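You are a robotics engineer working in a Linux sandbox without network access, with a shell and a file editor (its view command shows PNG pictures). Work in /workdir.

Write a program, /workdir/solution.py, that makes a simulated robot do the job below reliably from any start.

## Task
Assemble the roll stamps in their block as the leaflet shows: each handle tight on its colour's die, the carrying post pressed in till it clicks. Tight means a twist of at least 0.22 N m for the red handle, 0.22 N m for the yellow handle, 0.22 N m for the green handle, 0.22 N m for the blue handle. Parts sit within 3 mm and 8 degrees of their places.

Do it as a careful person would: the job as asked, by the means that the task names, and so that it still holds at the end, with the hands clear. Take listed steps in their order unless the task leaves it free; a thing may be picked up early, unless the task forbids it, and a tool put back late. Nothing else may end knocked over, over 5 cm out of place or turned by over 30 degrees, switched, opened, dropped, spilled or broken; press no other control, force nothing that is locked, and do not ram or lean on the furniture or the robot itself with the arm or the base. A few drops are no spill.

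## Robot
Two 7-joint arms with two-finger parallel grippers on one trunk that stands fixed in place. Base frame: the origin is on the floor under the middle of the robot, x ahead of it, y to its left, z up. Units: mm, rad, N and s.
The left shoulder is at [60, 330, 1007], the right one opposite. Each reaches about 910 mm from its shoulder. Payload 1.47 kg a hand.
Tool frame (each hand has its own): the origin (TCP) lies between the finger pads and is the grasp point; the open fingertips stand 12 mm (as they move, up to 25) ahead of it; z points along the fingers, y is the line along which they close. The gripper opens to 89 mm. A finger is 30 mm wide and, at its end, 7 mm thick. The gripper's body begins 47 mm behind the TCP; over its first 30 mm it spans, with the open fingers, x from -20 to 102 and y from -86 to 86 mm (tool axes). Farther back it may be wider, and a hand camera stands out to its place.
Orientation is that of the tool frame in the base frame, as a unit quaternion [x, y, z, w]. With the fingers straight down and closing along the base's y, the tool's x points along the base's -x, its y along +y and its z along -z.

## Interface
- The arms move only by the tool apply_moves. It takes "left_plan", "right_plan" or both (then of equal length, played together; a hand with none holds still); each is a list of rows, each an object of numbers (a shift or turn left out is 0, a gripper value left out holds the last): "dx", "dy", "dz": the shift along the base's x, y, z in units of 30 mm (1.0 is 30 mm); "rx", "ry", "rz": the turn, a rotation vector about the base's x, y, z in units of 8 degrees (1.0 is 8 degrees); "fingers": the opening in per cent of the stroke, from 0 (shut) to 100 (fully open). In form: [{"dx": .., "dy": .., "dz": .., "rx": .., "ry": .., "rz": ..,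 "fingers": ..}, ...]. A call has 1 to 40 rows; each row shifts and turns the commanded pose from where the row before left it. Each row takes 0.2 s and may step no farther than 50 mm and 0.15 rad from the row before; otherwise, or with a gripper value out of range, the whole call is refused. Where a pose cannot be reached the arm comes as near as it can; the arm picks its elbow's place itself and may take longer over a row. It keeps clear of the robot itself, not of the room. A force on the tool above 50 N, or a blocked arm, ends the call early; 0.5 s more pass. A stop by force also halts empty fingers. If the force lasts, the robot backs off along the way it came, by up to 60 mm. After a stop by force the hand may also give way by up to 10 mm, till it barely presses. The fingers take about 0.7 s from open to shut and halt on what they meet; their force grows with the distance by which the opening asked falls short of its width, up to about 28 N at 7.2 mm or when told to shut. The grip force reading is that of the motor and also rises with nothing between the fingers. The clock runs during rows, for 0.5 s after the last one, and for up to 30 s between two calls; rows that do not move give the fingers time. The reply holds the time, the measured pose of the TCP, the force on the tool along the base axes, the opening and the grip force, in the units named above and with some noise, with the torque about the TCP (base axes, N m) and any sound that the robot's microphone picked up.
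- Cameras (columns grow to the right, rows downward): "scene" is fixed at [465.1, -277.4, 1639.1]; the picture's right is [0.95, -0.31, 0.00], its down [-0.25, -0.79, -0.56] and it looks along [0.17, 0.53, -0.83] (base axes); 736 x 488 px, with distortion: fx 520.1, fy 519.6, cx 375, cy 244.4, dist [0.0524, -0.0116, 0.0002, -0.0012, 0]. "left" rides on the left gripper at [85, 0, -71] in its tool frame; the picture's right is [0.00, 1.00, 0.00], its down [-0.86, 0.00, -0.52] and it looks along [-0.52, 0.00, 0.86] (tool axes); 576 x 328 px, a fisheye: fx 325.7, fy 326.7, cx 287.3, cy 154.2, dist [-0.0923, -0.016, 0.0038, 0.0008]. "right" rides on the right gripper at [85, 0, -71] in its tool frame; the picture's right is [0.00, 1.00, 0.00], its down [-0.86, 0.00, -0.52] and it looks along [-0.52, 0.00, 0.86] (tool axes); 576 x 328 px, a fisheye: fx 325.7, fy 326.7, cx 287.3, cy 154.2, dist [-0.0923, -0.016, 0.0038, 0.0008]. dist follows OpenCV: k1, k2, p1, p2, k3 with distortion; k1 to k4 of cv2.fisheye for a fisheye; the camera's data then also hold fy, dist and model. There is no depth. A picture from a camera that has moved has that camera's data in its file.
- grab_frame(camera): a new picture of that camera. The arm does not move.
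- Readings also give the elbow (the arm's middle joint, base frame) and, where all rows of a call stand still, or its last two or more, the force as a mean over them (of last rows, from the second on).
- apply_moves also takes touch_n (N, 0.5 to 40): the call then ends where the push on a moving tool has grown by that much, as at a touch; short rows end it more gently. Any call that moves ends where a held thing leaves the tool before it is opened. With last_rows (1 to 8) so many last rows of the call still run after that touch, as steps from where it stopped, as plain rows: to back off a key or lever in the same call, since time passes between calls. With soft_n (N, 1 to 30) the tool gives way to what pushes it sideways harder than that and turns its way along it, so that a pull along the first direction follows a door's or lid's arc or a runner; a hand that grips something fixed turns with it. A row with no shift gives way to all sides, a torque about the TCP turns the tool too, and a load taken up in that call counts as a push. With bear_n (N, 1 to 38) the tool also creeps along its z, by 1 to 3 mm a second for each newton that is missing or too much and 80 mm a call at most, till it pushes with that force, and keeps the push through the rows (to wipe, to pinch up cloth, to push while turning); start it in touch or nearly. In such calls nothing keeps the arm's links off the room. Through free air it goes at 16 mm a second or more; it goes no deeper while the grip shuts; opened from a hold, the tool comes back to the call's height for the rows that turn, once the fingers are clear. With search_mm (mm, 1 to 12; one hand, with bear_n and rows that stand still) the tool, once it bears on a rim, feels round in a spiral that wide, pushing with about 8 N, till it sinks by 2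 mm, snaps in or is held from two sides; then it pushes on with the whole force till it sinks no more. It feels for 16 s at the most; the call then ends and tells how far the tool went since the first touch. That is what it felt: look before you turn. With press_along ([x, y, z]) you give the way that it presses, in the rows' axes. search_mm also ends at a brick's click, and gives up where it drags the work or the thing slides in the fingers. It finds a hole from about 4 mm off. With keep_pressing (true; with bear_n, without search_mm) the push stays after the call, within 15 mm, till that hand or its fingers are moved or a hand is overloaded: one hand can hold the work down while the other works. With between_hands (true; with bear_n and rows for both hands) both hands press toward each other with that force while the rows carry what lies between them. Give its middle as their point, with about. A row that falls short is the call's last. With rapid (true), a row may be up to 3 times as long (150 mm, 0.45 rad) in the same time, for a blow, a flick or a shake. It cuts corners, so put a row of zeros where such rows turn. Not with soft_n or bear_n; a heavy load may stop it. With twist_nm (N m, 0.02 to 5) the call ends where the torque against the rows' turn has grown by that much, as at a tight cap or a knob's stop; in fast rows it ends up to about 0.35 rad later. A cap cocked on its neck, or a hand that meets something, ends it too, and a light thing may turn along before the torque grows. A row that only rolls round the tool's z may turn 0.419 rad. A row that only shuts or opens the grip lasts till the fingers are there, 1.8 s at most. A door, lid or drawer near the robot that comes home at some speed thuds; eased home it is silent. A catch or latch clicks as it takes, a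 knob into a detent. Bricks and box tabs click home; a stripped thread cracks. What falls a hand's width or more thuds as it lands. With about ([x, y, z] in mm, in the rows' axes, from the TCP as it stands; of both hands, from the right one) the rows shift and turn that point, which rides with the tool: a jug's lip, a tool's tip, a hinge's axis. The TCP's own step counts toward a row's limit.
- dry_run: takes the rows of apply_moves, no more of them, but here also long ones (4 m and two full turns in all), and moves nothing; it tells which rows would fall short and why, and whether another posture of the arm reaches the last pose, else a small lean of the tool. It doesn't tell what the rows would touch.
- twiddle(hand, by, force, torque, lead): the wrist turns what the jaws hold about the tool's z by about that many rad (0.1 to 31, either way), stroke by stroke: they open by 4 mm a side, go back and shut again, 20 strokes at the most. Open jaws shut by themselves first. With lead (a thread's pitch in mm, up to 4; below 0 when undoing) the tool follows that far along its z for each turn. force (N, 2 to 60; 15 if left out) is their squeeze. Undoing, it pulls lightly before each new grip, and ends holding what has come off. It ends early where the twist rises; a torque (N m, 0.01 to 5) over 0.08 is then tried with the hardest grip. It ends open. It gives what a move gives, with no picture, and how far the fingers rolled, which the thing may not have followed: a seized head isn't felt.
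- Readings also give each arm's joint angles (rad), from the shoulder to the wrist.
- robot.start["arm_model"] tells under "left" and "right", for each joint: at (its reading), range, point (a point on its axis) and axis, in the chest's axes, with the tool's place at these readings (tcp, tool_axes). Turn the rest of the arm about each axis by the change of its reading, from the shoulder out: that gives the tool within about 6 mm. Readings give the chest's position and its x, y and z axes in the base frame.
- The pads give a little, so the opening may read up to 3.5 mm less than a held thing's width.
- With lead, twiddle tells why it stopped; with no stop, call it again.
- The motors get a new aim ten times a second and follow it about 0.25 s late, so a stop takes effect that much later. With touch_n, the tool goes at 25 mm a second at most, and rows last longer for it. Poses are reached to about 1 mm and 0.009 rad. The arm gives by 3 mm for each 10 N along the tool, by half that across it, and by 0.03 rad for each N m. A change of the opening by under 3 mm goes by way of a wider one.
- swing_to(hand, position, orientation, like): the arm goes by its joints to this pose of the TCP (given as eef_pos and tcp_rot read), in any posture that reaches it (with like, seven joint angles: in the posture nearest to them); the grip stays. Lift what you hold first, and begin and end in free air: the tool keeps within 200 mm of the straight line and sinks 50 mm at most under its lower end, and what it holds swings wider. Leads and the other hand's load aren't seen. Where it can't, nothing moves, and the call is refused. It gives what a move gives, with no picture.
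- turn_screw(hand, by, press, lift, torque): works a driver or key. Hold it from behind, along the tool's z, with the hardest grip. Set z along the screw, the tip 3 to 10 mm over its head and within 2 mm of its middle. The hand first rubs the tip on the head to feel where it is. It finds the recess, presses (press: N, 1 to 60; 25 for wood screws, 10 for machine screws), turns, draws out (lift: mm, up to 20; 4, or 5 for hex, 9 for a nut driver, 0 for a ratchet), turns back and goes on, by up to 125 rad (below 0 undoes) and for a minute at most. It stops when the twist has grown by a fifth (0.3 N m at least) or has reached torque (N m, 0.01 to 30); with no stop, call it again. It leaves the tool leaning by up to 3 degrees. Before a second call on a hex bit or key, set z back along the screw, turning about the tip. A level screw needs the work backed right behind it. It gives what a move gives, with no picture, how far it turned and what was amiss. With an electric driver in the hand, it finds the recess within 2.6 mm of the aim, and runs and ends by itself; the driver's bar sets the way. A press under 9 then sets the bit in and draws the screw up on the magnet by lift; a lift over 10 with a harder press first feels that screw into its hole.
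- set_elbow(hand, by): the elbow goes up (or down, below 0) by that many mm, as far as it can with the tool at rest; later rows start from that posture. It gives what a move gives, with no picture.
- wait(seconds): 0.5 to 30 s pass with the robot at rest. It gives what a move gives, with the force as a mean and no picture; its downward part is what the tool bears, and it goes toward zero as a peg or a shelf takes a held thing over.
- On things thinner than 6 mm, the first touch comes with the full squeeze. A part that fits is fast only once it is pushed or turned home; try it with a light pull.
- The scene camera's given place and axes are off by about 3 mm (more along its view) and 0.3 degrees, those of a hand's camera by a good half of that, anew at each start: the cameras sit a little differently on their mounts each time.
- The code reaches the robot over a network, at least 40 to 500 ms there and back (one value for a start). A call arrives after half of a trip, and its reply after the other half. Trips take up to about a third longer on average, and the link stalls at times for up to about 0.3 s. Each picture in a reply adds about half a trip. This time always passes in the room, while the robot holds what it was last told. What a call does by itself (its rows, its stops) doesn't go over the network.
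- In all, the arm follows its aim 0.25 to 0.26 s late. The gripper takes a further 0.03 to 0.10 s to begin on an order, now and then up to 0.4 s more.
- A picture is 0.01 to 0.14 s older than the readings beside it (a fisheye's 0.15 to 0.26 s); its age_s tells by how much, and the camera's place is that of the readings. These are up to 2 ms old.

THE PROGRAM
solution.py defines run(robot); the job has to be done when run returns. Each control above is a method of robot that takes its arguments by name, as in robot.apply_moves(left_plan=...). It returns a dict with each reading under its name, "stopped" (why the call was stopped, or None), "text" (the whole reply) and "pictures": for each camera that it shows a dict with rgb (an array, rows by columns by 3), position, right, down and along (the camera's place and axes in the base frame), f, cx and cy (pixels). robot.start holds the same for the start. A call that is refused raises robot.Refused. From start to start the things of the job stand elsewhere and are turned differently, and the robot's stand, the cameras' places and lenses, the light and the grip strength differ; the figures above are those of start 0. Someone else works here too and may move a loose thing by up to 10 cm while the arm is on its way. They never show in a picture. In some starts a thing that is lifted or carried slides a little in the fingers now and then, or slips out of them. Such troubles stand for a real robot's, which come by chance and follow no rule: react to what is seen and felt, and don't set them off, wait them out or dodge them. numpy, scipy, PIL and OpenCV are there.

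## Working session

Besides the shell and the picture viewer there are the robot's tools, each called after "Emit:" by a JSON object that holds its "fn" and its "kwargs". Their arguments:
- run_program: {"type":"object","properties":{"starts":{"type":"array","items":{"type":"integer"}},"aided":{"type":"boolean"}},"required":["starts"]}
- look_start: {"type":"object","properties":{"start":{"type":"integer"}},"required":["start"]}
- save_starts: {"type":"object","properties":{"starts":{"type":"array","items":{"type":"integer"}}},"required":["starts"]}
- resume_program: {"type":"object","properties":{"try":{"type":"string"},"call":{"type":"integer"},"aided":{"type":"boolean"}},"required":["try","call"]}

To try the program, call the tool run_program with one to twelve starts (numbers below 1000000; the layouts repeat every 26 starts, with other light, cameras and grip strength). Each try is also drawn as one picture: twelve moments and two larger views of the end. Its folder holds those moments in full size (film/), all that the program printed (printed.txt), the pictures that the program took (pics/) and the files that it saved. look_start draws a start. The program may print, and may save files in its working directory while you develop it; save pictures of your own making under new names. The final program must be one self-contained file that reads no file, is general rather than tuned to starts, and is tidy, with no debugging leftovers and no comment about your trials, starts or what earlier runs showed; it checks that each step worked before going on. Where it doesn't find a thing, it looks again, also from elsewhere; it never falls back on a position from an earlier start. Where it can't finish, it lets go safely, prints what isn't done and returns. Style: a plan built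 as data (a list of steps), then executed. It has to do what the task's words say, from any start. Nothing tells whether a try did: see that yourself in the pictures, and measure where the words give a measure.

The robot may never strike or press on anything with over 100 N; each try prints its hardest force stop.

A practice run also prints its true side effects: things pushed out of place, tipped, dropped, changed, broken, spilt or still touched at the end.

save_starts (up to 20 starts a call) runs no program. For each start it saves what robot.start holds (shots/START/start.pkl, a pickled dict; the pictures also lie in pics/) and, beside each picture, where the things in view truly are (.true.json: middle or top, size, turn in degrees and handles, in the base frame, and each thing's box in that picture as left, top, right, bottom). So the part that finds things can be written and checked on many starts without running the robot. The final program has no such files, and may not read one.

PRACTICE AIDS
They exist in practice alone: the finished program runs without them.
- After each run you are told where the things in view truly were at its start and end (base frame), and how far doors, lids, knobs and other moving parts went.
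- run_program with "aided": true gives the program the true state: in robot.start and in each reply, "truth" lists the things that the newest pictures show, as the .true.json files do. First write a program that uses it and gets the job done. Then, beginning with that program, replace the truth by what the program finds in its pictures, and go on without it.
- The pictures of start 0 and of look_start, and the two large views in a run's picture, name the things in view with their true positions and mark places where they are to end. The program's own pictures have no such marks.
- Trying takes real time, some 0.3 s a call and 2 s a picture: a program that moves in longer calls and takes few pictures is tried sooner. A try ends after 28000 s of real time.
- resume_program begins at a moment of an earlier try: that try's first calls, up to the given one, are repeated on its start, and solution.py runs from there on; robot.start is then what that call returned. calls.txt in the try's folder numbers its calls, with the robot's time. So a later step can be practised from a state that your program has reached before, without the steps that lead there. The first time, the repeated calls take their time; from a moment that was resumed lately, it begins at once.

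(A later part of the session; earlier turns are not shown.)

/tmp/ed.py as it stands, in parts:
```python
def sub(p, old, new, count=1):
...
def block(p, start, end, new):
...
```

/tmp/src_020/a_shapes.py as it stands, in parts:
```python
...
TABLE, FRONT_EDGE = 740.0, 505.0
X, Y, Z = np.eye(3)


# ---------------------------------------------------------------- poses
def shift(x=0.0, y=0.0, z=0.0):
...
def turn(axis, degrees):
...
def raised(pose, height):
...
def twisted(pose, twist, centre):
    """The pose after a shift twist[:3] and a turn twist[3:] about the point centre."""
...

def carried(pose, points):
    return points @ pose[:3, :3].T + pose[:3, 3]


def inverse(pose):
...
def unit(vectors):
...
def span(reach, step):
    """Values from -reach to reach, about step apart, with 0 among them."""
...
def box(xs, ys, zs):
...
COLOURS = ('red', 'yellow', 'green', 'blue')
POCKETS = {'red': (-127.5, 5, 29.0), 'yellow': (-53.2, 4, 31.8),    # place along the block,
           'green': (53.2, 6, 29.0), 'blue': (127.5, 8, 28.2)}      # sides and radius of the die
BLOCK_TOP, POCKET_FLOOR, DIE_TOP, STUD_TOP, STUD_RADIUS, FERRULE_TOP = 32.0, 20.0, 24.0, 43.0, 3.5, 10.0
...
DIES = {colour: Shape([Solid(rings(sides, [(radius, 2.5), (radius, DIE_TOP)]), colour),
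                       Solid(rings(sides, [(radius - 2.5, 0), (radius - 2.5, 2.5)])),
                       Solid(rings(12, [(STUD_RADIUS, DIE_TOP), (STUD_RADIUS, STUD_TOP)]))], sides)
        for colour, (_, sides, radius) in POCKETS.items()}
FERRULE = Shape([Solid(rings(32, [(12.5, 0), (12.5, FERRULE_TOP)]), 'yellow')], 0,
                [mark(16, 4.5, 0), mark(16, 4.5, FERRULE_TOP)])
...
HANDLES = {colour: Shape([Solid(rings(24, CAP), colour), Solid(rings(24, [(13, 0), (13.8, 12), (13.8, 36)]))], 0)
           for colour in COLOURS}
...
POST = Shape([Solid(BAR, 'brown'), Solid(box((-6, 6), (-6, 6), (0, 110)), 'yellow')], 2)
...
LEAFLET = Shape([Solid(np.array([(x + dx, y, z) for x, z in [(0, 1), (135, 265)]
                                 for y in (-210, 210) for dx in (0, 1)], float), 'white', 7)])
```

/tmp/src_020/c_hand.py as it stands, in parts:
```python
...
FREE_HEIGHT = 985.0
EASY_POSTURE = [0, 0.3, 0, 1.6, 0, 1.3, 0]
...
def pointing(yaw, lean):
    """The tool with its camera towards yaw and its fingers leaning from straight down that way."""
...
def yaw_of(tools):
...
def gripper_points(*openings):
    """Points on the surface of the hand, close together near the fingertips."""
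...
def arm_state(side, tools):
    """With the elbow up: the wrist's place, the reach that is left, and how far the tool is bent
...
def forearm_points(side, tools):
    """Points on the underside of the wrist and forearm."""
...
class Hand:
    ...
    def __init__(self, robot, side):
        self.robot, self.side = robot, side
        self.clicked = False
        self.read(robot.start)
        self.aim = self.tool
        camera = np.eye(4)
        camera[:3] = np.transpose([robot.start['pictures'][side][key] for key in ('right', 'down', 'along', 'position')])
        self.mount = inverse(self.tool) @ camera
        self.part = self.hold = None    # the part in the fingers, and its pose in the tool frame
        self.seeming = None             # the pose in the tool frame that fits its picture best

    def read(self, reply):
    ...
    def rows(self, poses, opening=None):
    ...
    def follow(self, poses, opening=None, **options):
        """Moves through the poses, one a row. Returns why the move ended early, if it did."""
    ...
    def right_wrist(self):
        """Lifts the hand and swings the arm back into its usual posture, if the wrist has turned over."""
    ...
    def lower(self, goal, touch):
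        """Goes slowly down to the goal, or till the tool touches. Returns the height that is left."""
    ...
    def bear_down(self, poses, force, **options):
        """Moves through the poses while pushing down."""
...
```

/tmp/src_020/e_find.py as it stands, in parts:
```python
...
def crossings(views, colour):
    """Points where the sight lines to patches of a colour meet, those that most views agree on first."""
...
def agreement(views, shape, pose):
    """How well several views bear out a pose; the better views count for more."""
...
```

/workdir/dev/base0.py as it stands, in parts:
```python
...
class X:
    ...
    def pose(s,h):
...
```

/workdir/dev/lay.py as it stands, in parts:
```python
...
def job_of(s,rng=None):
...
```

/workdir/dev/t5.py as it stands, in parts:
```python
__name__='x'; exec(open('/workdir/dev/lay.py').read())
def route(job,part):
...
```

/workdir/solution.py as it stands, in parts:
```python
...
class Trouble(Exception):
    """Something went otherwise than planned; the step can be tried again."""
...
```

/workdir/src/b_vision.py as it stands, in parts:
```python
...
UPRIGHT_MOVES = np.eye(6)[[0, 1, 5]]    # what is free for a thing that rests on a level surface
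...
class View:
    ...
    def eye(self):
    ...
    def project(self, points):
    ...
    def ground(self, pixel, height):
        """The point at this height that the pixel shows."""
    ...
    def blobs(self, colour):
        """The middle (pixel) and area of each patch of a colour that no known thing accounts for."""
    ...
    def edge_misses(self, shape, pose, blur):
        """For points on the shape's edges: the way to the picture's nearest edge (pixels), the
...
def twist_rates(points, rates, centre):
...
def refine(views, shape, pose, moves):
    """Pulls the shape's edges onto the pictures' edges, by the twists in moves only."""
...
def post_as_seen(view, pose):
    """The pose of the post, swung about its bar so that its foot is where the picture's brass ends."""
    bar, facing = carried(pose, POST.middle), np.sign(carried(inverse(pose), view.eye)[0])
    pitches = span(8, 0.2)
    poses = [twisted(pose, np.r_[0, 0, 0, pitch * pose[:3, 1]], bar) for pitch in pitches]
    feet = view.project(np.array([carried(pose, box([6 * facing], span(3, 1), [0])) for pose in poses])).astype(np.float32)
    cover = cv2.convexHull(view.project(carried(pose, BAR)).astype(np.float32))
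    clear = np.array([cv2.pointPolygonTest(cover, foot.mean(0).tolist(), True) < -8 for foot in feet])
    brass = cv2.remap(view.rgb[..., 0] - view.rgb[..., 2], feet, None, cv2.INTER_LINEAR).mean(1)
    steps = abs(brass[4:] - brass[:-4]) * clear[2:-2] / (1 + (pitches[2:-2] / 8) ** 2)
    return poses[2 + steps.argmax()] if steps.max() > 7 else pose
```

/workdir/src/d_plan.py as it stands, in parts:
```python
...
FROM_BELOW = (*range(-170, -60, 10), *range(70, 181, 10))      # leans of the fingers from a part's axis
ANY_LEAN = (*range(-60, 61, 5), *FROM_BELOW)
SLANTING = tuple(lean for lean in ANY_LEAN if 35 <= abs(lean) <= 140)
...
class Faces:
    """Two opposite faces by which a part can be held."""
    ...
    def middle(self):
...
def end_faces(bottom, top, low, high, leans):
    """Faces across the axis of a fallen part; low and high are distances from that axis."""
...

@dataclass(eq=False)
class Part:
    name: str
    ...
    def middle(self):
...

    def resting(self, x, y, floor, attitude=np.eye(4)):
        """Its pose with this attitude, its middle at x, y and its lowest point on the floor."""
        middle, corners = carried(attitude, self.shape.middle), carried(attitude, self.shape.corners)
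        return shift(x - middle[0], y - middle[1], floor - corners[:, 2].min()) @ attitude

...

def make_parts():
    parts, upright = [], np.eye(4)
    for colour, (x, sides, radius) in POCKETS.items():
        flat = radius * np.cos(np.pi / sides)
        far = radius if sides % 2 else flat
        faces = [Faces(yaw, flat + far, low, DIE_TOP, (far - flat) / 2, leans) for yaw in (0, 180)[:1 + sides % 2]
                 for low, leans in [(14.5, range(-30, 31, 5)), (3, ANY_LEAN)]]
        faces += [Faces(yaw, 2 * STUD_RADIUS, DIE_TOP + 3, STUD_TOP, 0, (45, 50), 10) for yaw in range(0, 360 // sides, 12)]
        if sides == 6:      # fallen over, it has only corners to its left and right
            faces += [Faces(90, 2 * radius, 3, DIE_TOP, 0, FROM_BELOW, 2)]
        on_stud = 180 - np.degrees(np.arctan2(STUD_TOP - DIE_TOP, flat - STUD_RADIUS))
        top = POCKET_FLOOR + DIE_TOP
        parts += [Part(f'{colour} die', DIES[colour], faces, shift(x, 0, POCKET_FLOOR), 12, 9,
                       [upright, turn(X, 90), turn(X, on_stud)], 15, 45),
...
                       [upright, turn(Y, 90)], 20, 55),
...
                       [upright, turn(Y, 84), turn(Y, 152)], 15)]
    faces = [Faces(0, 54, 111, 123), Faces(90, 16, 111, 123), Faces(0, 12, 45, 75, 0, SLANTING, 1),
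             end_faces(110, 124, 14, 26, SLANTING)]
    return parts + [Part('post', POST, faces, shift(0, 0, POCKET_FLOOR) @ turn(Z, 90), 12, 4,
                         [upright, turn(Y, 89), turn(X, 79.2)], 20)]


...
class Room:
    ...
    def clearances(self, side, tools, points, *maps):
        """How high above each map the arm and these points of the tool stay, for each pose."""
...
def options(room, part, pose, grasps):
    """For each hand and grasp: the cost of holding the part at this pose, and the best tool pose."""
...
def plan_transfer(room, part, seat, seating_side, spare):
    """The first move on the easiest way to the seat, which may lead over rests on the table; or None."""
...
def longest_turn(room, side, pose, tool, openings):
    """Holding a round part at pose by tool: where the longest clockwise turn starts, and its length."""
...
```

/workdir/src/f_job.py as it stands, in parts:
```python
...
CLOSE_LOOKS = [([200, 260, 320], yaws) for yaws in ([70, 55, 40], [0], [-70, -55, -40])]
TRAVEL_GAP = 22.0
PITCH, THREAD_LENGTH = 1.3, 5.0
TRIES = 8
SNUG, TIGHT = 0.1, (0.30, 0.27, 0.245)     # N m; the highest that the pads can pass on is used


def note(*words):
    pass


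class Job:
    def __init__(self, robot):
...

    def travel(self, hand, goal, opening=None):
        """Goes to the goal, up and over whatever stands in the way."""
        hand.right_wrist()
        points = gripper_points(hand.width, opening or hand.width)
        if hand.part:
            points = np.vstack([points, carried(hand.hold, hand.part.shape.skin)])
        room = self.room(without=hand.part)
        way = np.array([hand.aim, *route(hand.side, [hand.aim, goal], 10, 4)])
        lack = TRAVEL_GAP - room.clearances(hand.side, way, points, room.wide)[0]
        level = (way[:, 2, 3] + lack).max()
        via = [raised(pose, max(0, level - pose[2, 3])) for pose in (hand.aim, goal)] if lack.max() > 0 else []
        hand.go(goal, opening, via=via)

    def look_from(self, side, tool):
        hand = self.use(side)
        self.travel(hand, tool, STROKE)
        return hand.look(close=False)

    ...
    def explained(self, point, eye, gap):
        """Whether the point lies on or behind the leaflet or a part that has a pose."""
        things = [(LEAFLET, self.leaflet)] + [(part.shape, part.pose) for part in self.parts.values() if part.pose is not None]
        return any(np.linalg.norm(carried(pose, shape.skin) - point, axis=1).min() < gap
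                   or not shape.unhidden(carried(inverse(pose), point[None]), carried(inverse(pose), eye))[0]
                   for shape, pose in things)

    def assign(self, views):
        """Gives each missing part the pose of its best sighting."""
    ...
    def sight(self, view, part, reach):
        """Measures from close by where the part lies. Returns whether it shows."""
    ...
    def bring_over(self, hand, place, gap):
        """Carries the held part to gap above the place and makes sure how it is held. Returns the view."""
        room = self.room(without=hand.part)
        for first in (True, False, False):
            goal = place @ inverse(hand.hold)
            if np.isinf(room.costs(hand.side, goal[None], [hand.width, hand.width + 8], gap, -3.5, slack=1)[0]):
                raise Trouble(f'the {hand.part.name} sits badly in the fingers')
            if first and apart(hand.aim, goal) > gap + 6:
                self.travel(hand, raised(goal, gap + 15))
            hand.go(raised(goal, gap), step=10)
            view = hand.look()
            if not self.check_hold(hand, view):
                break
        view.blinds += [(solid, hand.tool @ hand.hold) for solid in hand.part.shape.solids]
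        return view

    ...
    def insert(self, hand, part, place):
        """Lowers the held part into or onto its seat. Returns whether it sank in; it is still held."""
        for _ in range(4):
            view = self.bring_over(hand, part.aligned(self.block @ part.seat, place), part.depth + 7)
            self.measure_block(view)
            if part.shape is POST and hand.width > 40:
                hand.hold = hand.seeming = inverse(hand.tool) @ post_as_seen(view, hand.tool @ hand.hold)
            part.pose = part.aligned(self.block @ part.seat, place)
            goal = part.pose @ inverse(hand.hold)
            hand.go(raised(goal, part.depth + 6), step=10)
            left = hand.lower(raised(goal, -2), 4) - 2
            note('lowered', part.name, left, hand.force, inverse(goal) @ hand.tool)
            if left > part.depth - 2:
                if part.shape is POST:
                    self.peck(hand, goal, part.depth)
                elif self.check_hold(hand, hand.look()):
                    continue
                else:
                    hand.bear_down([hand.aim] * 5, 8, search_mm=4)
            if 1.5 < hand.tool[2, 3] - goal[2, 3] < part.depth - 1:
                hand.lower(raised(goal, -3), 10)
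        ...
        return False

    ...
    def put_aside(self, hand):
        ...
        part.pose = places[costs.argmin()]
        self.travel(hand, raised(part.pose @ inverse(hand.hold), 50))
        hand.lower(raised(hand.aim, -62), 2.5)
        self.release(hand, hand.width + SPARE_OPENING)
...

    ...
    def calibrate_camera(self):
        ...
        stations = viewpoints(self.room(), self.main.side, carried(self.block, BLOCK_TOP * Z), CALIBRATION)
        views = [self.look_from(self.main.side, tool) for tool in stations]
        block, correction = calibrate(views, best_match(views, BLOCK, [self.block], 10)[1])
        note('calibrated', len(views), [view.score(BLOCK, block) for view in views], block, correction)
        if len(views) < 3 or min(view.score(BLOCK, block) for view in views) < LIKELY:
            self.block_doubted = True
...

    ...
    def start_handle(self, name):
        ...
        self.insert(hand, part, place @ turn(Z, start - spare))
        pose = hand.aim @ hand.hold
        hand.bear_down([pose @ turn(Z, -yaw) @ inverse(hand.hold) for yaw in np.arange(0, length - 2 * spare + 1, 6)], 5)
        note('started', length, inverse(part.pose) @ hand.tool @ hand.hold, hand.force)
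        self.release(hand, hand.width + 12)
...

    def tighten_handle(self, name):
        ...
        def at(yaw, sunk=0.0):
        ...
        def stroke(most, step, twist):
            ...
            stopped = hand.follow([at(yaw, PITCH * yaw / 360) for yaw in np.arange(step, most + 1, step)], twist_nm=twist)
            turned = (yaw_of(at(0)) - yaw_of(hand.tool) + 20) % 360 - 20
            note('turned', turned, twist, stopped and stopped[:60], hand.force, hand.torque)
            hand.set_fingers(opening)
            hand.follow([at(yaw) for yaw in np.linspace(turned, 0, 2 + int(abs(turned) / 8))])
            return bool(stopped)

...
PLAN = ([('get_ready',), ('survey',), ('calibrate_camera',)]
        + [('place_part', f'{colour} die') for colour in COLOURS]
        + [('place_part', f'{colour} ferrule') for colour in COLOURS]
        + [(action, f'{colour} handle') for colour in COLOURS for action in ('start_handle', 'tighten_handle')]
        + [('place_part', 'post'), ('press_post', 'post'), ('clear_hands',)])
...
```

```bash
cd /workdir; cat > /tmp/e8.py <<'E'
import sys; sys.path.insert(0,'/workdir/dev')
from ed import *
block('f_job.py','    def travel(self','    def look_from','''    def heights_needed(self, hand, goal, points, gap):
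        """The direct way to the goal, and how high the tool must be along it to clear things by gap."""
        hand.right_wrist()
        room, way = self.room(without=hand.part), np.array([hand.aim, *route(hand.side, [hand.aim, goal], 12, 5)])
        return way, way[:, 2, 3] + gap - room.clearances(hand.side, way, points, room.wide)[0]

    def travel(self, hand, goal, opening=None):
        """Takes the empty hand to the goal, up and over whatever stands in the way."""
        way, needed = self.heights_needed(hand, goal, gripper_points(hand.width, opening or hand.width), TRAVEL_GAP)
        via = [raised(pose, max(0, needed.max() - pose[2, 3])) for pose in (hand.aim, goal)]
        hand.go(goal, opening, via=via if np.any(needed > way[:, 2, 3]) else [])

    def carry(self, hand, goal):
        """Takes the held part to the goal slowly, and no higher than the things in its way demand."""
        points = np.vstack([gripper_points(hand.width), carried(hand.hold, hand.part.shape.skin)])
        way, needed = self.heights_needed(hand, goal, points, CARRY_GAP)
        needed[[0, -1]] = np.maximum(needed, way[:, 2, 3])[[0, -1]]
        heights = (needed - CLIMB * abs(np.arange(len(way)) - np.arange(len(way))[:, None])).max(1)
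        hand.go(goal, step=22, via=[raised(pose, height - pose[2, 3]) for pose, height in zip(way, heights)])

''')
sub('f_job.py','TRAVEL_GAP = 22.0\n','TRAVEL_GAP, CARRY_GAP = 22.0, 16.0\nCLIMB = 16.0        # how far a carried part may rise or sink from one pose to the next\n')
sub('f_job.py','self.travel(hand, raised(goal, gap + 15))','self.carry(hand, raised(goal, gap + 10))')
sub('f_job.py','self.travel(hand, raised(part.pose @ inverse(hand.hold), 50))\n        hand.lower(raised(hand.aim, -62), 2.5)','self.carry(hand, raised(part.pose @ inverse(hand.hold), 30))\n        hand.lower(raised(hand.aim, -42), 2.5)')
E
python3 /tmp/e8.py; grep -n "self.travel\|self.carry" src/f_job.py
cat > dev/t19.py <<'E'
import sys; sys.argv=[sys.argv[0],'none']+sys.argv[1:]; exec(open('/workdir/dev/t5.py').read())
for s in map(int,sys.argv[2:]):
  job=job_of(s)
  for step in PLAN:
    if step[0] in('place_part','start_handle'):
        part=job.parts[step[1]]
        while True:
            t=plan_transfer(job.room(without=part),part,job.block@part.seat,'left',16); h=job.hands[t.side]
            h.aim=h.tool=t.pick; h.part=part; h.hold=inverse(t.grasp.tool); h.width=t.grasp.width; h.joints=EASY_POSTURE; log=[]
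            def go(goal,opening=None,step=30,via=()): log.extend(route(h.side,[h.aim,*via,goal],step))
            h.go=go; t0=time.time(); job.carry(h,raised(t.place@t.grasp.tool,(part.depth+7 if t.ending=='seat' else 12)+10))
            low=[carried(p@h.hold,part.shape.corners)[:,2].min()-740 for p in log]; _,sp,b=arm_state(h.side,np.array(log))
            if 'red' in step[1] or 'post' in step[1] or sp.min()<2: print(s,step[1],t.side[0],len(log),'%.1fs'%(time.time()-t0),'sp%.0f b%.2f'%(sp.min(),b.min()),*['%d'%v for v in low])
            h.part=None; part.pose=t.place
            if t.ending=='seat': break
E
python3 dev/t19.py 8 13
```

```text
85:        self.travel(hand, tool, STROKE)
248:            self.travel(hand, raised(transfer.pick, HOVER), grasp.opening)
281:                self.carry(hand, raised(goal, gap + 10))
309:        self.travel(hand, raised(tools[0], 25), 0)
382:        self.carry(hand, raised(part.pose @ inverse(hand.hold), 30))
473:        self.travel(hand, raised(at(0), 45), opening)
491:            self.travel(hand, raised(tool, 25), 0)
503:            self.travel(hand, PARKED[hand.side])Traceback (most recent call last):
  File "/workdir/dev/t19.py", line 11, in <module>
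    h.go=go; t0=time.time(); job.carry(h,raised(t.place@t.grasp.tool,(part.depth+7 if t.ending=='seat' else 12)+10))
                             ~~~~~~~~~^^^^^^^^^^^^^^^^^^^^^^^^^^^^^^^^^^^^^^^^^^^^^^^^^^^^^^^^^^^^^^^^^^^^^^^^^^^^^^
  File "/workdir/src/f_job.py", line 78, in carry
    way, needed = self.heights_needed(hand, goal, points, CARRY_GAP)
                  ~~~~~~~~~~~~~~~~~~~^^^^^^^^^^^^^^^^^^^^^^^^^^^^^^^
  File "/workdir/src/f_job.py", line 66, in heights_needed
    room, way = self.room(without=hand.part), np.array([hand.aim, *route(hand.side, [hand.aim, goal], 12, 5)])
                                                                   ~~~~~^^^^^^^^^^^^^^^^^^^^^^^^^^^^^^^^^^^^
TypeError: route() takes 2 positional arguments but 4 were given
```

```bash
cd /workdir; sed -i 's/\broute(job/trip(job/g' dev/t5.py dev/t8.py; python3 dev/t19.py 8 13
```

```text
8 red die l 12 0.1s sp63 b0.80 16 17 33 48 48 48 48 48 48 48 49 49
8 red ferrule l 13 0.1s sp60 b0.68 16 16 30 46 48 58 61 77 79 79 79 80 80
8 red handle r 13 0.2s sp120 b0.66 16 23 39 55 71 74 74 74 74 59 43 27 22
8 red handle l 41 0.4s sp75 b0.61 12 24 40 56 72 74 73 70 54 38 22 16 16 16 16 16 16 16 16 16 16 16 16 16 16 32 48 48 48 48 60 60 70 70 70 70 70 79 79 80 80
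8 post r 16 0.2s sp41 b0.59 24 42 42 42 42 42 42 26 16 16 16 16 16 16 22 22
8 post l 23 0.2s sp53 b0.72 16 16 16 16 16 16 16 20 36 52 68 84 100 116 132 134 133 132 116 100 83 66 49
13 red die l 12 0.1s sp55 b0.85 16 17 33 48 48 48 48 48 48 48 49 49
13 red ferrule l 13 0.1s sp63 b0.68 16 16 32 48 48 60 60 63 79 79 79 80 80
13 red handle r 28 0.2s sp47 b0.54 16 16 16 16 26 42 58 74 76 76 76 76 76 76 72 56 40 24 16 16 16 16 16 16 16 16 22 22
13 red handle l 28 0.3s sp104 b0.56 16 16 16 16 16 16 16 16 16 16 16 32 48 48 48 48 48 60 62 70 70 70 70 70 79 79 80 80
13 post r 23 0.2s sp12 b0.14 24 42 42 42 42 42 26 16 16 16 16 16 16 16 16 16 16 16 16 16 16 22 22
13 post l 23 0.2s sp74 b0.67 16 16 16 32 48 48 48 51 67 83 99 115 131 134 135 135 135 133 117 101 83 66 49
```

```bash
cd /workdir; sed -i 's/^TRIES = 8/TRIES = 6/' src/f_job.py; ls runs/020_start3; sed -n '395,402p' runs/020_start3/calls.txt | cut -c1-330; grep -h "turned .* 0.\(30\|27\|24\)" runs/020_start{3,18,20,21,22,23}/log.txt | cut -d' ' -f4- | cut -c1-150 | head -30
```

```text
calls.pkl
calls.txt
film
film.png
log.txt
pics
printed.txt
solution.py
395 940.0 s swing_to
396 942.2 s apply_moves
397 942.7 s grab_frame
398 945.7 s apply_moves
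399 946.1 s grab_frame
400 949.7 s apply_moves
401 950.1 s grab_frame
402 952.8 s apply_moves
turned 11.71 0.30 stopped in row 7 (left hand): the torque grew by the amount  [0.40 -0.50 0.40] [0.03 -0.02 0.00]
turned 12.25 0.30 stopped in row 8 (left hand): the torque grew by the amount  [0.80 -0.70 0.00] [0.00 -0.03 0.00]
turned 250.02 0.10 stopped in row 33 (left hand): the torque grew by the amount [1.10 0.50 0.30] [-0.04 0.02 -0.13]
turned 13.56 0.30 stopped in row 8 (left hand): the torque grew by the amount  [-0.70 0.00 -1.20] [-0.02 0.05 0.03]
turned 10.65 0.30 stopped in row 6 (left hand): the torque grew by the amount  [-0.10 -0.10 1.50] [-0.03 -0.01 0.00]
turned 264.26 0.10 None [-0.80 0.30 0.30] [0.01 0.05 0.04]
turned 43.54 0.30 None [0.10 -0.40 0.40] [0.03 0.03 0.17]
turned 15.75 0.27 stopped in row 10 (left hand): the torque grew by the amount [0.10 0.70 -0.30] [-0.01 0.02 0.02]
turned 263.90 0.10 None [2.00 -0.90 0.30] [-0.14 -0.13 0.05]
turned 43.11 0.30 None [0.00 0.60 -0.10] [-0.09 -0.02 0.14]
turned 11.65 0.27 stopped in row 8 (left hand): the torque grew by the amount  [0.80 0.90 -0.50] [0.03 0.02 -0.01]
turned 43.90 0.30 None [0.90 0.00 -0.10] [0.03 0.00 0.22]
turned 19.16 0.27 stopped in row 12 (left hand): the torque grew by the amount [1.10 -0.20 0.00] [-0.01 -0.02 0.01]
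turned 135.91 0.10 None [2.60 0.30 0.10] [0.02 -0.14 0.06]
turned 136.00 0.10 None [1.80 0.30 0.60] [0.01 -0.12 0.01]
turned 136.10 0.10 None [0.60 1.00 0.30] [0.03 -0.07 0.03]
turned 106.28 0.10 stopped in row 15 (left hand): the torque grew by the amount [0.40 0.30 -0.60] [-0.09 0.00 -0.02]
turned 43.99 0.30 None [0.00 0.40 0.10] [0.02 0.02 0.22]
turned 43.86 0.27 None [0.30 -1.10 -0.60] [0.01 0.02 0.15]
turned 1.80 0.24 stopped in row 3 (left hand): the torque grew by the amount  [-0.90 0.50 0.80] [0.00 0.04 -0.01]
turned 13.68 0.30 stopped in row 8 (left hand): the torque grew by the amount  [0.00 -0.30 0.40] [-0.01 -0.05 -0.07]
turned 13.16 0.30 stopped in row 8 (left hand): the torque grew by the amount  [-0.70 0.70 0.80] [-0.05 0.05 0.04]
turned 6.64 0.30 stopped in row 5 (left hand): the torque grew by the amount  [0.10 -0.50 1.10] [-0.07 -0.03 -0.01]
turned 120.00 0.10 None [0.00 0.30 0.10] [0.00 0.04 0.01]
turned 9.52 0.30 stopped in row 6 (left hand): the torque grew by the amount  [0.00 -0.60 -0.30] [-0.05 0.01 -0.02]
turned 245.68 0.10 stopped in row 32 (left hand): the torque grew by the amount [0.40 0.30 -0.30] [0.01 -0.01 -0.01]
turned 13.51 0.30 stopped in row 8 (left hand): the torque grew by the amount  [1.30 0.50 0.70] [0.04 -0.03 0.03]
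turned 263.89 0.10 None [-1.70 0.40 0.30] [0.03 0.10 0.01]
turned 247.88 0.10 stopped in row 33 (left hand): the torque grew by the amount [0.40 0.30 0.20] [-0.03 0.02 -0.12]
turned 10.97 0.30 stopped in row 7 (left hand): the torque grew by the amount  [1.00 -1.10 -0.30] [0.00 0.01 0.01]
```

```bash
cd /workdir; awk 'length>120 && $0 !~ /^ *note\(/ {print FILENAME":"FNR": "$0}' src/*.py
```

```text
src/b_vision.py:152:         weights = (peak >= np.maximum(before, after)) * peak ** 2 / (peak ** 2 + 8 ** 2) / (1 + (misses / blur) ** 2) ** 2
src/b_vision.py:154:         rates = np.stack([((self.project(points + 0.1 * axis) - pixels) * normals).sum(1) / 0.1 for axis in (X, Y, Z)], 1)
src/b_vision.py:169:         points, misses, weights, rates = map(np.concatenate, zip(*[view.edge_misses(shape, pose, blur) for view in views]))
src/b_vision.py:197:             rows.append((np.hstack([twist_rates(points, rates, block[:3, 3]) @ UPRIGHT_MOVES.T, of_camera]), misses, weights))
src/b_vision.py:212:     feet = view.project(np.array([carried(pose, box([6 * facing], span(3, 1), [0])) for pose in poses])).astype(np.float32)
src/c_hand.py:75:     leant = np.array([twisted(tool, np.r_[0, 0, 0, lean * axis], tool[:3, 3]) for lean in sorted(range(-30, 41), key=abs)])
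src/c_hand.py:130:         camera[:3] = np.transpose([robot.start['pictures'][side][key] for key in ('right', 'down', 'along', 'position')])
src/d_plan.py:87:         faces += [Faces(yaw, 2 * STUD_RADIUS, DIE_TOP + 3, STUD_TOP, 0, (45, 50), 10) for yaw in range(0, 360 // sides, 12)]
src/d_plan.py:94:                   Part(f'{colour} ferrule', FERRULE, [Faces(0, 25, 2, FERRULE_TOP), end_faces(0, FERRULE_TOP, 0, 12, (-45, 0, 45))], shift(x, 0, top), 19, 14,
src/d_plan.py:96:                   Part(f'{colour} handle', HANDLES[colour], [Faces(0, 34, 42, 52), end_faces(0, 60, -5, 5, (-45, 45))], shift(x, 0, top + 15), 4, 2,
src/d_plan.py:124:         height = (carried(part.pose @ faces.frame, faces.middle * Z) - carried(part.pose, part.shape.corners))[:, 2].max()
src/d_plan.py:176:         self.gaps = self.CELL * cv2.distanceTransform((self.tight == TABLE).astype(np.uint8), cv2.DIST_L2, 5).clip(0, 500)
src/d_plan.py:183:         points = np.hstack([points @ tools[:, :3, :3].transpose(0, 2, 1) + tools[:, None, :3, 3], forearm_points(side, tools)])
src/d_plan.py:192:         costs = 25 / np.maximum(spare, 1) + (wrist / 120) ** 2 + (lean / 45) ** 2 + 12 * roll + 4 * np.maximum(0, 0.3 - bend)
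src/d_plan.py:269:             stops.append((standing[0] + 1, *options(room, part, part.resting(*spot, turn(Z, yaw) @ turn(Y, part.tip)), grasps), 'tip'))
src/e_find.py:73:     lines = [(view.eye, unit(view.ground(pixel, TABLE) - view.eye)) for view in views for pixel, _ in view.blobs(colour)]
src/e_find.py:119:     fits = [(agreement(views, shape, pose) - margin, pose) for poses, margin in [(level, 0), (free, 0.07)] for pose in poses]
src/f_job.py:135:         things = [(LEAFLET, self.leaflet)] + [(part.shape, part.pose) for part in self.parts.values() if part.pose is not None]
src/f_job.py:189:                 places = [point for point in crossings(views, part.shape.colour) if not self.explained(point, point + Z, 15)]
src/f_job.py:200:         poses = [twisted(part.pose, np.r_[0, 0, 0, 0, 0, yaw], part.middle) for yaw in span(6 if part.upright else 12, 6)]
src/f_job.py:264:         seeming = refine([view], part.shape, part.pose, np.eye(6)[[0, 1, 2, 5]]) if self.sight(view, part, 4) else part.pose
src/f_job.py:397:             views += [self.look_from(side, shift(x, y, FREE_HEIGHT) @ pointing(yaw, lean)) for side, x, y, yaw, lean in stations]
src/f_job.py:433:         start, length = longest_turn(self.room(without=part), hand.side, place, inverse(hand.hold), [hand.width, hand.width + 12])
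src/f_job.py:437:         hand.bear_down([pose @ turn(Z, -yaw) @ inverse(hand.hold) for yaw in np.arange(0, length - 2 * spare + 1, 6)], 5)
src/f_job.py:449:         strokes = [(tool, *longest_turn(room, hand.side, raised(pose, -2), tool, [faces.width, opening])) for tool in tools]
src/f_job.py:466:             stopped = hand.follow([at(yaw, PITCH * yaw / 360) for yaw in np.arange(step, most + 1, step)], twist_nm=twist)
```

```bash
cd /workdir; cat > dev/t20.py <<'E'
import re,glob,sys
for d in sorted(glob.glob(sys.argv[1])):
    row=[];F=[];cur=''
    for l in open(d+'/log.txt'):
        m=re.search(r' grip \S+ \[.*?\] (\S+)',l)
        if m: F.append(float(m[1]))
        m=re.search(r'stroke (\w)\w+ handle (\d+)',l)
        if m: row.append(m[1]+m[2]+':')
        m=re.search(r'turned (\S+) (0\.(?:30|27|24)) (\w+).*\[(.*)\]',l)
        if m: row[-1]+=('%d@%s'%(float(m[1]),m[2][1:]) if m[3]!='None' else '(%s)'%m[4].split()[-1])
    if F: print(d[5:],'%.1f'%(sum(F)/len(F)),*row)
E
python3 dev/t20.py 'runs/0[12][780]_*' | sort -k2 -n
```

```text
Traceback (most recent call last):
  File "/workdir/dev/t20.py", line 4, in <module>
    for l in open(d+'/log.txt'):
             ~~~~^^^^^^^^^^^^^^
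FileNotFoundError: [Errno 2] No such file or directory: 'runs/010_start2/log.txt'
```

```bash
cd /workdir; (python3 dev/t20.py 'runs/01[78]_*'; python3 dev/t20.py 'runs/020_*') | sort -k2 -n
```

```text
020_start18 19.8 r0:(0.17)15@.27 y0:(0.14)11@.27 g10:(0.22)19@.27 b20:(0.22)(0.15)1@.24
018_start5 22.8 r0:20@.30 y0:24@.30 g0:19@.30 b20:10@.30
017_start1 22.9 r0:12@.30 y0:14@.30 g0:13@.30 b20:9@.30
018_start17 23.8 r0:14@.30 y0:14@.30 g15:17@.30 b20:9@.30
017_start17 23.9 r0:12@.30 y0:13@.30 g15:13@.30 b20:19@.30
018_start9 23.9 r0:19@.30 y0:14@.30 g0:15@.30 b0:13@.30
020_start19 24.7 r0:13@.30 y0:12@.30 g0:14@.30
020_start8 24.9 r0:13@.30
017_start13 26.9 r0:13@.30 y0:10@.30 g0:13@.30 b20:9@.30
018_start11 26.9 r0:12@.30 y0:12@.30 g0:12@.30 b25:9@.30
018_start13 26.9 r0:11@.30 y0:13@.30 g0:13@.30 b20:9@.30
017_start16 27.8 r0:14@.30 y0:13@.30 g20:9@.30 b25:10@.30
017_start2 27.8 r0:14@.30 y0:13@.30 g5:13@.30 b20:8@.30
017_start24 27.8 r0:13@.30 y0:14@.30 g0:13@.30 b25:9@.30
018_start12 27.8 r0:13@.30 y0:13@.30 g0:12@.30 b0:14@.30
018_start6 27.8 r0:14@.30 y0:13@.30 g15:14@.30 b25:10@.30
020_start21 27.8 r0:13@.30 y0:10@.30 g15:13@.30 b25:10@.30
017_start0 27.9 r0:13@.30 y0:14@.30 g0:13@.30 b15:14@.30
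017_start10 27.9 r25:7@.30 y25:7@.30 g5:11@.30 b10:14@.30
017_start25 27.9 r0:14@.30 y0:17@.30 g0:14@.30 b25:9@.30
017_start7 27.9 r25:10@.30 y20:9@.30 g20:6@.30 b20:8@.30
018_start14 27.9 r0:14@.30 y0:13@.30 g0:14@.30 b20:10@.30
018_start15 27.9 r0:13@.30 y0:12@.30 g0:15@.30 b0:13@.30
018_start4 27.9 r0:14@.30 y0:12@.30 g0:13@.30 b0:13@.30
020_start20 27.9 r0:13@.30 y0:13@.30 g25:6@.30 b25:9@.30
020_start22 27.9 r0:13@.30 y0:14@.30 g0:13@.30 b20:10@.30
020_start23 27.9 r0:14@.30 y0:14@.30 g15:12@.30 b25:8@.30
020_start3 27.9 r0:11@.30 y0:12@.30 g0:13@.30 b25:10@.30
```

```bash
cd /workdir; cat > /tmp/e9.py <<'E'
import sys; sys.path.insert(0,'/workdir/dev')
from ed import *
B,C,D,E_,F='b_vision.py','c_hand.py','d_plan.py','e_find.py','f_job.py'
sub(B,'''        weights = (peak >= np.maximum(before, after)) * peak ** 2 / (peak ** 2 + 8 ** 2) / (1 + (misses / blur) ** 2) ** 2
''','''        strength = (peak >= np.maximum(before, after)) * peak ** 2 / (peak ** 2 + 8 ** 2)
        weights = strength / (1 + (misses / blur) ** 2) ** 2
''')
sub(B,'''        rates = np.stack([((self.project(points + 0.1 * axis) - pixels) * normals).sum(1) / 0.1 for axis in (X, Y, Z)], 1)
''','''        rates = ((self.project(points + 0.1 * np.eye(3)[:, None]) - pixels) * normals).sum(2).T / 0.1
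''')
sub(B,'''        points, misses, weights, rates = map(np.concatenate, zip(*[view.edge_misses(shape, pose, blur) for view in views]))
''','''        findings = [view.edge_misses(shape, pose, blur) for view in views]
        points, misses, weights, rates = map(np.concatenate, zip(*findings))
''')
sub(B,'''            rows.append((np.hstack([twist_rates(points, rates, block[:3, 3]) @ UPRIGHT_MOVES.T, of_camera]), misses, weights))
''','''            of_block = twist_rates(points, rates, block[:3, 3]) @ UPRIGHT_MOVES.T
            rows.append((np.hstack([of_block, of_camera]), misses, weights))
''')
sub(B,'''    feet = view.project(np.array([carried(pose, box([6 * facing], span(3, 1), [0])) for pose in poses])).astype(np.float32)
''','''    foot = box([6 * facing], span(3, 1), [0])
    feet = view.project(np.array([carried(pose, foot) for pose in poses])).astype(np.float32)
''')
sub(B,"foot.mean(0).tolist(), True) < -8 for foot in feet]","pixels.mean(0).tolist(), True) < -8 for pixels in feet]")
sub('a_shapes.py','''def carried(pose, points):''','''def turned(pose, axis, degrees, centre):
    return twisted(pose, np.r_[0, 0, 0, degrees * axis], centre)


def carried(pose, points):''')
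sub(B,'twisted(pose, np.r_[0, 0, 0, pitch * pose[:3, 1]], bar)','turned(pose, pose[:3, 1], pitch, bar)')
sub(C,'twisted(tool, np.r_[0, 0, 0, lean * axis], tool[:3, 3])','turned(tool, axis, lean, tool[:3, 3])')
sub(F,'twisted(part.pose, np.r_[0, 0, 0, 0, 0, yaw], part.middle)','turned(part.pose, Z, yaw, part.middle)')
sub(F,'''            turned = (yaw_of(at(0)) - yaw_of(hand.tool) + 20) % 360 - 20
            note('turned', turned,''','''            reached = (yaw_of(at(0)) - yaw_of(hand.tool) + 20) % 360 - 20
            note('turned', reached,''')
sub(F,'np.linspace(turned, 0, 2 + int(abs(turned) / 8))','np.linspace(reached, 0, 2 + int(abs(reached) / 8))')
sub(C,'''        camera = np.eye(4)
        camera[:3] = np.transpose([robot.start['pictures'][side][key] for key in ('right', 'down', 'along', 'position')])
''','''        picture, camera = robot.start['pictures'][side], np.eye(4)
        camera[:3] = np.transpose([picture[key] for key in ('right', 'down', 'along', 'position')])
''')
block(D,'def make_parts','@dataclass(eq=False)\nclass Grasp','''def make_die(colour):
    x, sides, radius = POCKETS[colour]
    flat = radius * np.cos(np.pi / sides)
    far = radius if sides % 2 else flat
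    faces = [Faces(yaw, flat + far, low, DIE_TOP, (far - flat) / 2, leans) for yaw in (0, 180)[:1 + sides % 2]
             for low, leans in [(14.5, range(-30, 31, 5)), (3, ANY_LEAN)]]
    faces += [Faces(yaw, 2 * STUD_RADIUS, DIE_TOP + 3, STUD_TOP, leans=(45, 50), cost=10)
              for yaw in range(0, 360 // sides, 12)]
    if sides == 6:      # fallen over, it has only corners to its left and right
        faces += [Faces(90, 2 * radius, 3, DIE_TOP, leans=FROM_BELOW, cost=2)]
    on_stud = 180 - np.degrees(np.arctan2(STUD_TOP - DIE_TOP, flat - STUD_RADIUS))
    return Part(f'{colour} die', DIES[colour], faces, shift(x, 0, POCKET_FLOOR), depth=12, guided=9,
                rests=[UPRIGHT, turn(X, 90), turn(X, on_stud)], easy_lean=15, tip=45)


def make_ferrule(colour):
    """The ferrules are all alike; each is named after the die that it goes on."""
    faces = [Faces(0, 25, 2, FERRULE_TOP), end_faces(0, FERRULE_TOP, 0, 12, (-45, 0, 45))]
    return Part(f'{colour} ferrule', FERRULE, faces, shift(POCKETS[colour][0], 0, POCKET_FLOOR + DIE_TOP),
                depth=19, guided=14, rests=[UPRIGHT, turn(Y, 90)], easy_lean=20, tip=55)


def make_handle(colour):
    """A handle's seat is where it rests on its stud before it is turned."""
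    faces = [Faces(0, 34, 42, 52), end_faces(0, 60, -5, 5, (-45, 45))]
    return Part(f'{colour} handle', HANDLES[colour], faces, shift(POCKETS[colour][0], 0, POCKET_FLOOR + STUD_TOP - 4),
                depth=4, guided=2, rests=[UPRIGHT, turn(Y, 84), turn(Y, 152)], easy_lean=15)


def make_post():
    faces = [Faces(0, 54, 111, 123), Faces(90, 16, 111, 123), Faces(0, 12, 45, 75, leans=SLANTING, cost=1),
             end_faces(110, 124, 14, 26, SLANTING)]
    return Part('post', POST, faces, shift(0, 0, POCKET_FLOOR) @ turn(Z, 90), depth=12, guided=4,
                rests=[UPRIGHT, turn(Y, 89), turn(X, 79.2)], easy_lean=20)


def make_parts():
    return [make(colour) for colour in COLOURS for make in (make_die, make_ferrule, make_handle)] + [make_post()]


''')
sub('a_shapes.py','X, Y, Z = np.eye(3)\n','X, Y, Z = np.eye(3)\nUPRIGHT = np.eye(4)\n')
sub(D,'def resting(self, x, y, floor, attitude=np.eye(4)):','def resting(self, x, y, floor, attitude=UPRIGHT):')
sub(D,'''        height = (carried(part.pose @ faces.frame, faces.middle * Z) - carried(part.pose, part.shape.corners))[:, 2].max()
''','''        middle = carried(part.pose @ faces.frame, faces.middle * Z)
        height = middle[2] - carried(part.pose, part.shape.corners)[:, 2].min()
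''')
sub(D,'''        self.gaps = self.CELL * cv2.distanceTransform((self.tight == TABLE).astype(np.uint8), cv2.DIST_L2, 5).clip(0, 500)
''','''        bare = (self.tight == TABLE).astype(np.uint8)
        self.gaps = self.CELL * cv2.distanceTransform(bare, cv2.DIST_L2, 5).clip(0, 500)
''')
sub(D,'''        points = np.hstack([points @ tools[:, :3, :3].transpose(0, 2, 1) + tools[:, None, :3, 3], forearm_points(side, tools)])
''','''        points = points @ tools[:, :3, :3].transpose(0, 2, 1) + tools[:, None, :3, 3]
        points = np.hstack([points, forearm_points(side, tools)])
''')
sub(D,'''        costs = 25 / np.maximum(spare, 1) + (wrist / 120) ** 2 + (lean / 45) ** 2 + 12 * roll + 4 * np.maximum(0, 0.3 - bend)
''','''        costs = (25 / np.maximum(spare, 1) + 4 * np.maximum(0, 0.3 - bend)
                 + (wrist / 120) ** 2 + (lean / 45) ** 2 + 12 * roll)
''')
sub(D,'''            stops.append((standing[0] + 1, *options(room, part, part.resting(*spot, turn(Z, yaw) @ turn(Y, part.tip)), grasps), 'tip'))
''','''            costs, tools = options(room, part, part.resting(*spot, turn(Z, yaw) @ turn(Y, part.tip)), grasps)
            stops.append((standing[0] + 1, costs, tools, 'tip'))
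''')
sub(E_,'''    lines = [(view.eye, unit(view.ground(pixel, TABLE) - view.eye)) for view in views for pixel, _ in view.blobs(colour)]
''','''    lines = [(view.eye, unit(view.ground(pixel, TABLE) - view.eye))
             for view in views for pixel, _ in view.blobs(colour)]
''')
sub(E_,'''    fits = [(agreement(views, shape, pose) - margin, pose) for poses, margin in [(level, 0), (free, 0.07)] for pose in poses]
''','''    fits = [(agreement(views, shape, pose) - margin, pose)
            for poses, margin in [(level, 0), (free, 0.07)] for pose in poses]
''')
sub(F,'''        things = [(LEAFLET, self.leaflet)] + [(part.shape, part.pose) for part in self.parts.values() if part.pose is not None]
''','''        things = [(LEAFLET, self.leaflet)] + [(part.shape, part.pose) for part in self.parts.values()]
''')
sub(F,'''                   for shape, pose in things)

    def assign''','''                   for shape, pose in things if pose is not None)

    def assign''')
sub(F,'''                places = [point for point in crossings(views, part.shape.colour) if not self.explained(point, point + Z, 15)]
                places = [None if part.pose is None else part.middle, *places[:2], part.last_seen]
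''','''                patches = [point for point in crossings(views, part.shape.colour)
                           if not self.explained(point, point + Z, 15)]
                places = [None if part.pose is None else part.middle, *patches[:2], part.last_seen]
''')
sub(F,'''        seeming = refine([view], part.shape, part.pose, np.eye(6)[[0, 1, 2, 5]]) if self.sight(view, part, 4) else part.pose
''','''        shows = self.sight(view, part, 4)
        seeming = refine([view], part.shape, part.pose, np.eye(6)[[0, 1, 2, 5]]) if shows else part.pose
''')
sub(F,'''            views += [self.look_from(side, shift(x, y, FREE_HEIGHT) @ pointing(yaw, lean)) for side, x, y, yaw, lean in stations]
''','''            views += [self.look_from(side, shift(x, y, FREE_HEIGHT) @ pointing(yaw, lean))
                      for side, x, y, yaw, lean in stations]
''')
sub(F,'''        start, length = longest_turn(self.room(without=part), hand.side, place, inverse(hand.hold), [hand.width, hand.width + 12])
''','''        openings = [hand.width, hand.width + 12]
        start, length = longest_turn(self.room(without=part), hand.side, place, inverse(hand.hold), openings)
''')
sub(F,'''        pose = hand.aim @ hand.hold
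        hand.bear_down([pose @ turn(Z, -yaw) @ inverse(hand.hold) for yaw in np.arange(0, length - 2 * spare + 1, 6)], 5)
''','''        pose, yaws = hand.aim @ hand.hold, np.arange(0, length - 2 * spare + 1, 6)
        hand.bear_down([pose @ turn(Z, -yaw) @ inverse(hand.hold) for yaw in yaws], 5)
''')
sub(F,'''        strokes = [(tool, *longest_turn(room, hand.side, raised(pose, -2), tool, [faces.width, opening])) for tool in tools]
''','''        strokes = [(tool, *longest_turn(room, hand.side, raised(pose, -2), tool, [faces.width, opening]))
                   for tool in tools]
''')
sub(F,'''            stopped = hand.follow([at(yaw, PITCH * yaw / 360) for yaw in np.arange(step, most + 1, step)], twist_nm=twist)
''','''            poses = [at(yaw, PITCH * yaw / 360) for yaw in np.arange(step, most + 1, step)]
            stopped = hand.follow(poses, twist_nm=twist)
''')
sub(F,'(0.30, 0.27, 0.245)     #','(0.30, 0.27, 0.245, 0.225)  #')
E
python3 /tmp/e9.py; awk 'length>120 && $0 !~ /^ *note\(/ {print FILENAME":"FNR": "$0}' src/*.py
cat > dev/build.sh <<'E'
#!/bin/bash
# build.sh -> final file without note() calls; build.sh debug -> with logging
cd /workdir
if [ "$1" = debug ]; then cat src/*.py dev/debug.py > solution.py
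else cat src/*.py | python3 -c "
import sys,re
s=sys.stdin.read().replace('def note(*words):\n    pass\n\n\n','')
sys.stdout.write(re.sub(r'(?m)^ *note\(.*\n','',s))" > solution.py; fi
python3 -c "import ast;ast.parse(open('solution.py').read())"; wc -l solution.py
E
dev/build.sh; grep -n "note" solution.py; python3 -m pyflakes solution.py 2>&1 | head
```

```text
1637 solution.py
python3.13: No module named pyflakes
```

```bash
cd /workdir; cat > /tmp/e10.py <<'E'
import sys; sys.path.insert(0,'/workdir/dev')
from ed import *
F='f_job.py'
sub(F,'''        views = [self.look_from(self.main.side, tool) for tool in stations]
''','''        if len(stations) < 3:
            raise Trouble('the block is out of reach')
        views = [self.look_from(self.main.side, tool) for tool in stations]
''')
sub(F,'if len(views) < 3 or min(view.score','if min(view.score')
E
python3 /tmp/e10.py; dev/build.sh; cat > dev/lint.py <<'E'
import ast,builtins,collections
src=open('/workdir/solution.py').read(); t=ast.parse(src)
loads=collections.Counter(n.id for n in ast.walk(t) if isinstance(n,ast.Name) and isinstance(n.ctx,ast.Load))
attrs=collections.Counter(n.attr for n in ast.walk(t) if isinstance(n,ast.Attribute) and isinstance(n.ctx,ast.Load))
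stores={n.id for n in ast.walk(t) if isinstance(n,ast.Name) and not isinstance(n.ctx,ast.Load)}
defs={n.name for n in ast.walk(t) if isinstance(n,(ast.FunctionDef,ast.ClassDef))}|{a.asname or a.name for n in ast.walk(t) if isinstance(n,(ast.Import,ast.ImportFrom)) for a in n.names}
args={n.arg for n in ast.walk(t) if isinstance(n,ast.arg)}|{n.name for n in ast.walk(t) if isinstance(n,ast.ExceptHandler)}
print('undefined',[n for n in loads if n not in stores|defs|args and not hasattr(builtins,n)])
print('unused',[n for n in stores|defs if not loads[n] and not attrs[n] and "'%s'"%n not in src])
print('unread attrs',{n.attr for n in ast.walk(t) if isinstance(n,ast.Attribute) and isinstance(n.ctx,ast.Store) and not attrs[n.attr]})
for f in ast.walk(t):
    if isinstance(f,ast.FunctionDef):
        L={n.id for n in ast.walk(f) if isinstance(n,ast.Name) and isinstance(n.ctx,ast.Load)}
        S={n.id for n in ast.walk(f) if isinstance(n,ast.Name) and isinstance(n.ctx,ast.Store)}|{a.arg for a in f.args.args}
        if S-L-{'_','self'}: print(f.name,'unused locals',S-L-{'_','self'})
        if S&defs-{'lower','rows','middle','read','turned'}&L&{n.func.id for n in ast.walk(f) if isinstance(n,ast.Call) and isinstance(n.func,ast.Name)}: print(f.name,'shadow',S&defs)
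print('long',[i+1 for i,l in enumerate(src.split('\n')) if len(l)>120])
E
python3 dev/lint.py; export OMP_NUM_THREADS=1; python3 dev/t5.py all 12 17; python3 dev/t18.py runs/020_start20; python3 dev/t11.py; dev/build.sh debug; rm -rf /tmp/src_021; cp -r src /tmp/src_021
```

```text
1639 solution.py
undefined []
unused ['__post_init__', '__init__', '_']
unread attrs {'torque', 'force'}
long []
12 L5 L0 L30r>L0 L0 L5 L0 L0 L0 R20r>L10(200;0/270) L10(230;0/270) L15(220;0/270) L15(210;0/270) R35r>L15 26s
17 L20 L5 sL50r>L10 L15 L0 L5 L10 L15 R10r>L10(220;0/270) L15(190;0/270) L15(150;15/160) L15(110;15/110) R25r>L15 23s
020_start20 <1.9 1.4 5.7|-0.1 0.1 0.0> 0.78/0.0 0.78/0.1 0.78/0.1 0.78/0.2 0.78/0.1 0.78/0.0
019_start22 310 blue handle score0.80 tilt152 true152 err1.1 8s
[]
019_start21 321 post score0.76 tilt79 true79 err0.5 42s
[[779. -52. 851.]
 [908. -17. 777.]
 [954. -42. 800.]
 [860. -43. 735.]]
1704 solution.py
```

```bash
cd /workdir; sed -i "/self.force = np.array/d; /self.torque = np.array/d" src/c_hand.py; sed -i "/^ *note(/s/hand\.force/hand.reply[hand.side + '_contact_force']/; /^ *note(/s/hand\.torque/hand.reply[hand.side + '_ft_torque']/" src/f_job.py; dev/build.sh; python3 dev/lint.py; dev/build.sh debug; rm -rf /tmp/src_021; cp -r src /tmp/src_021
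```

```text
1637 solution.py
undefined []
unused ['_', '__init__', '__post_init__']
unread attrs set()
long []
1702 solution.py
```

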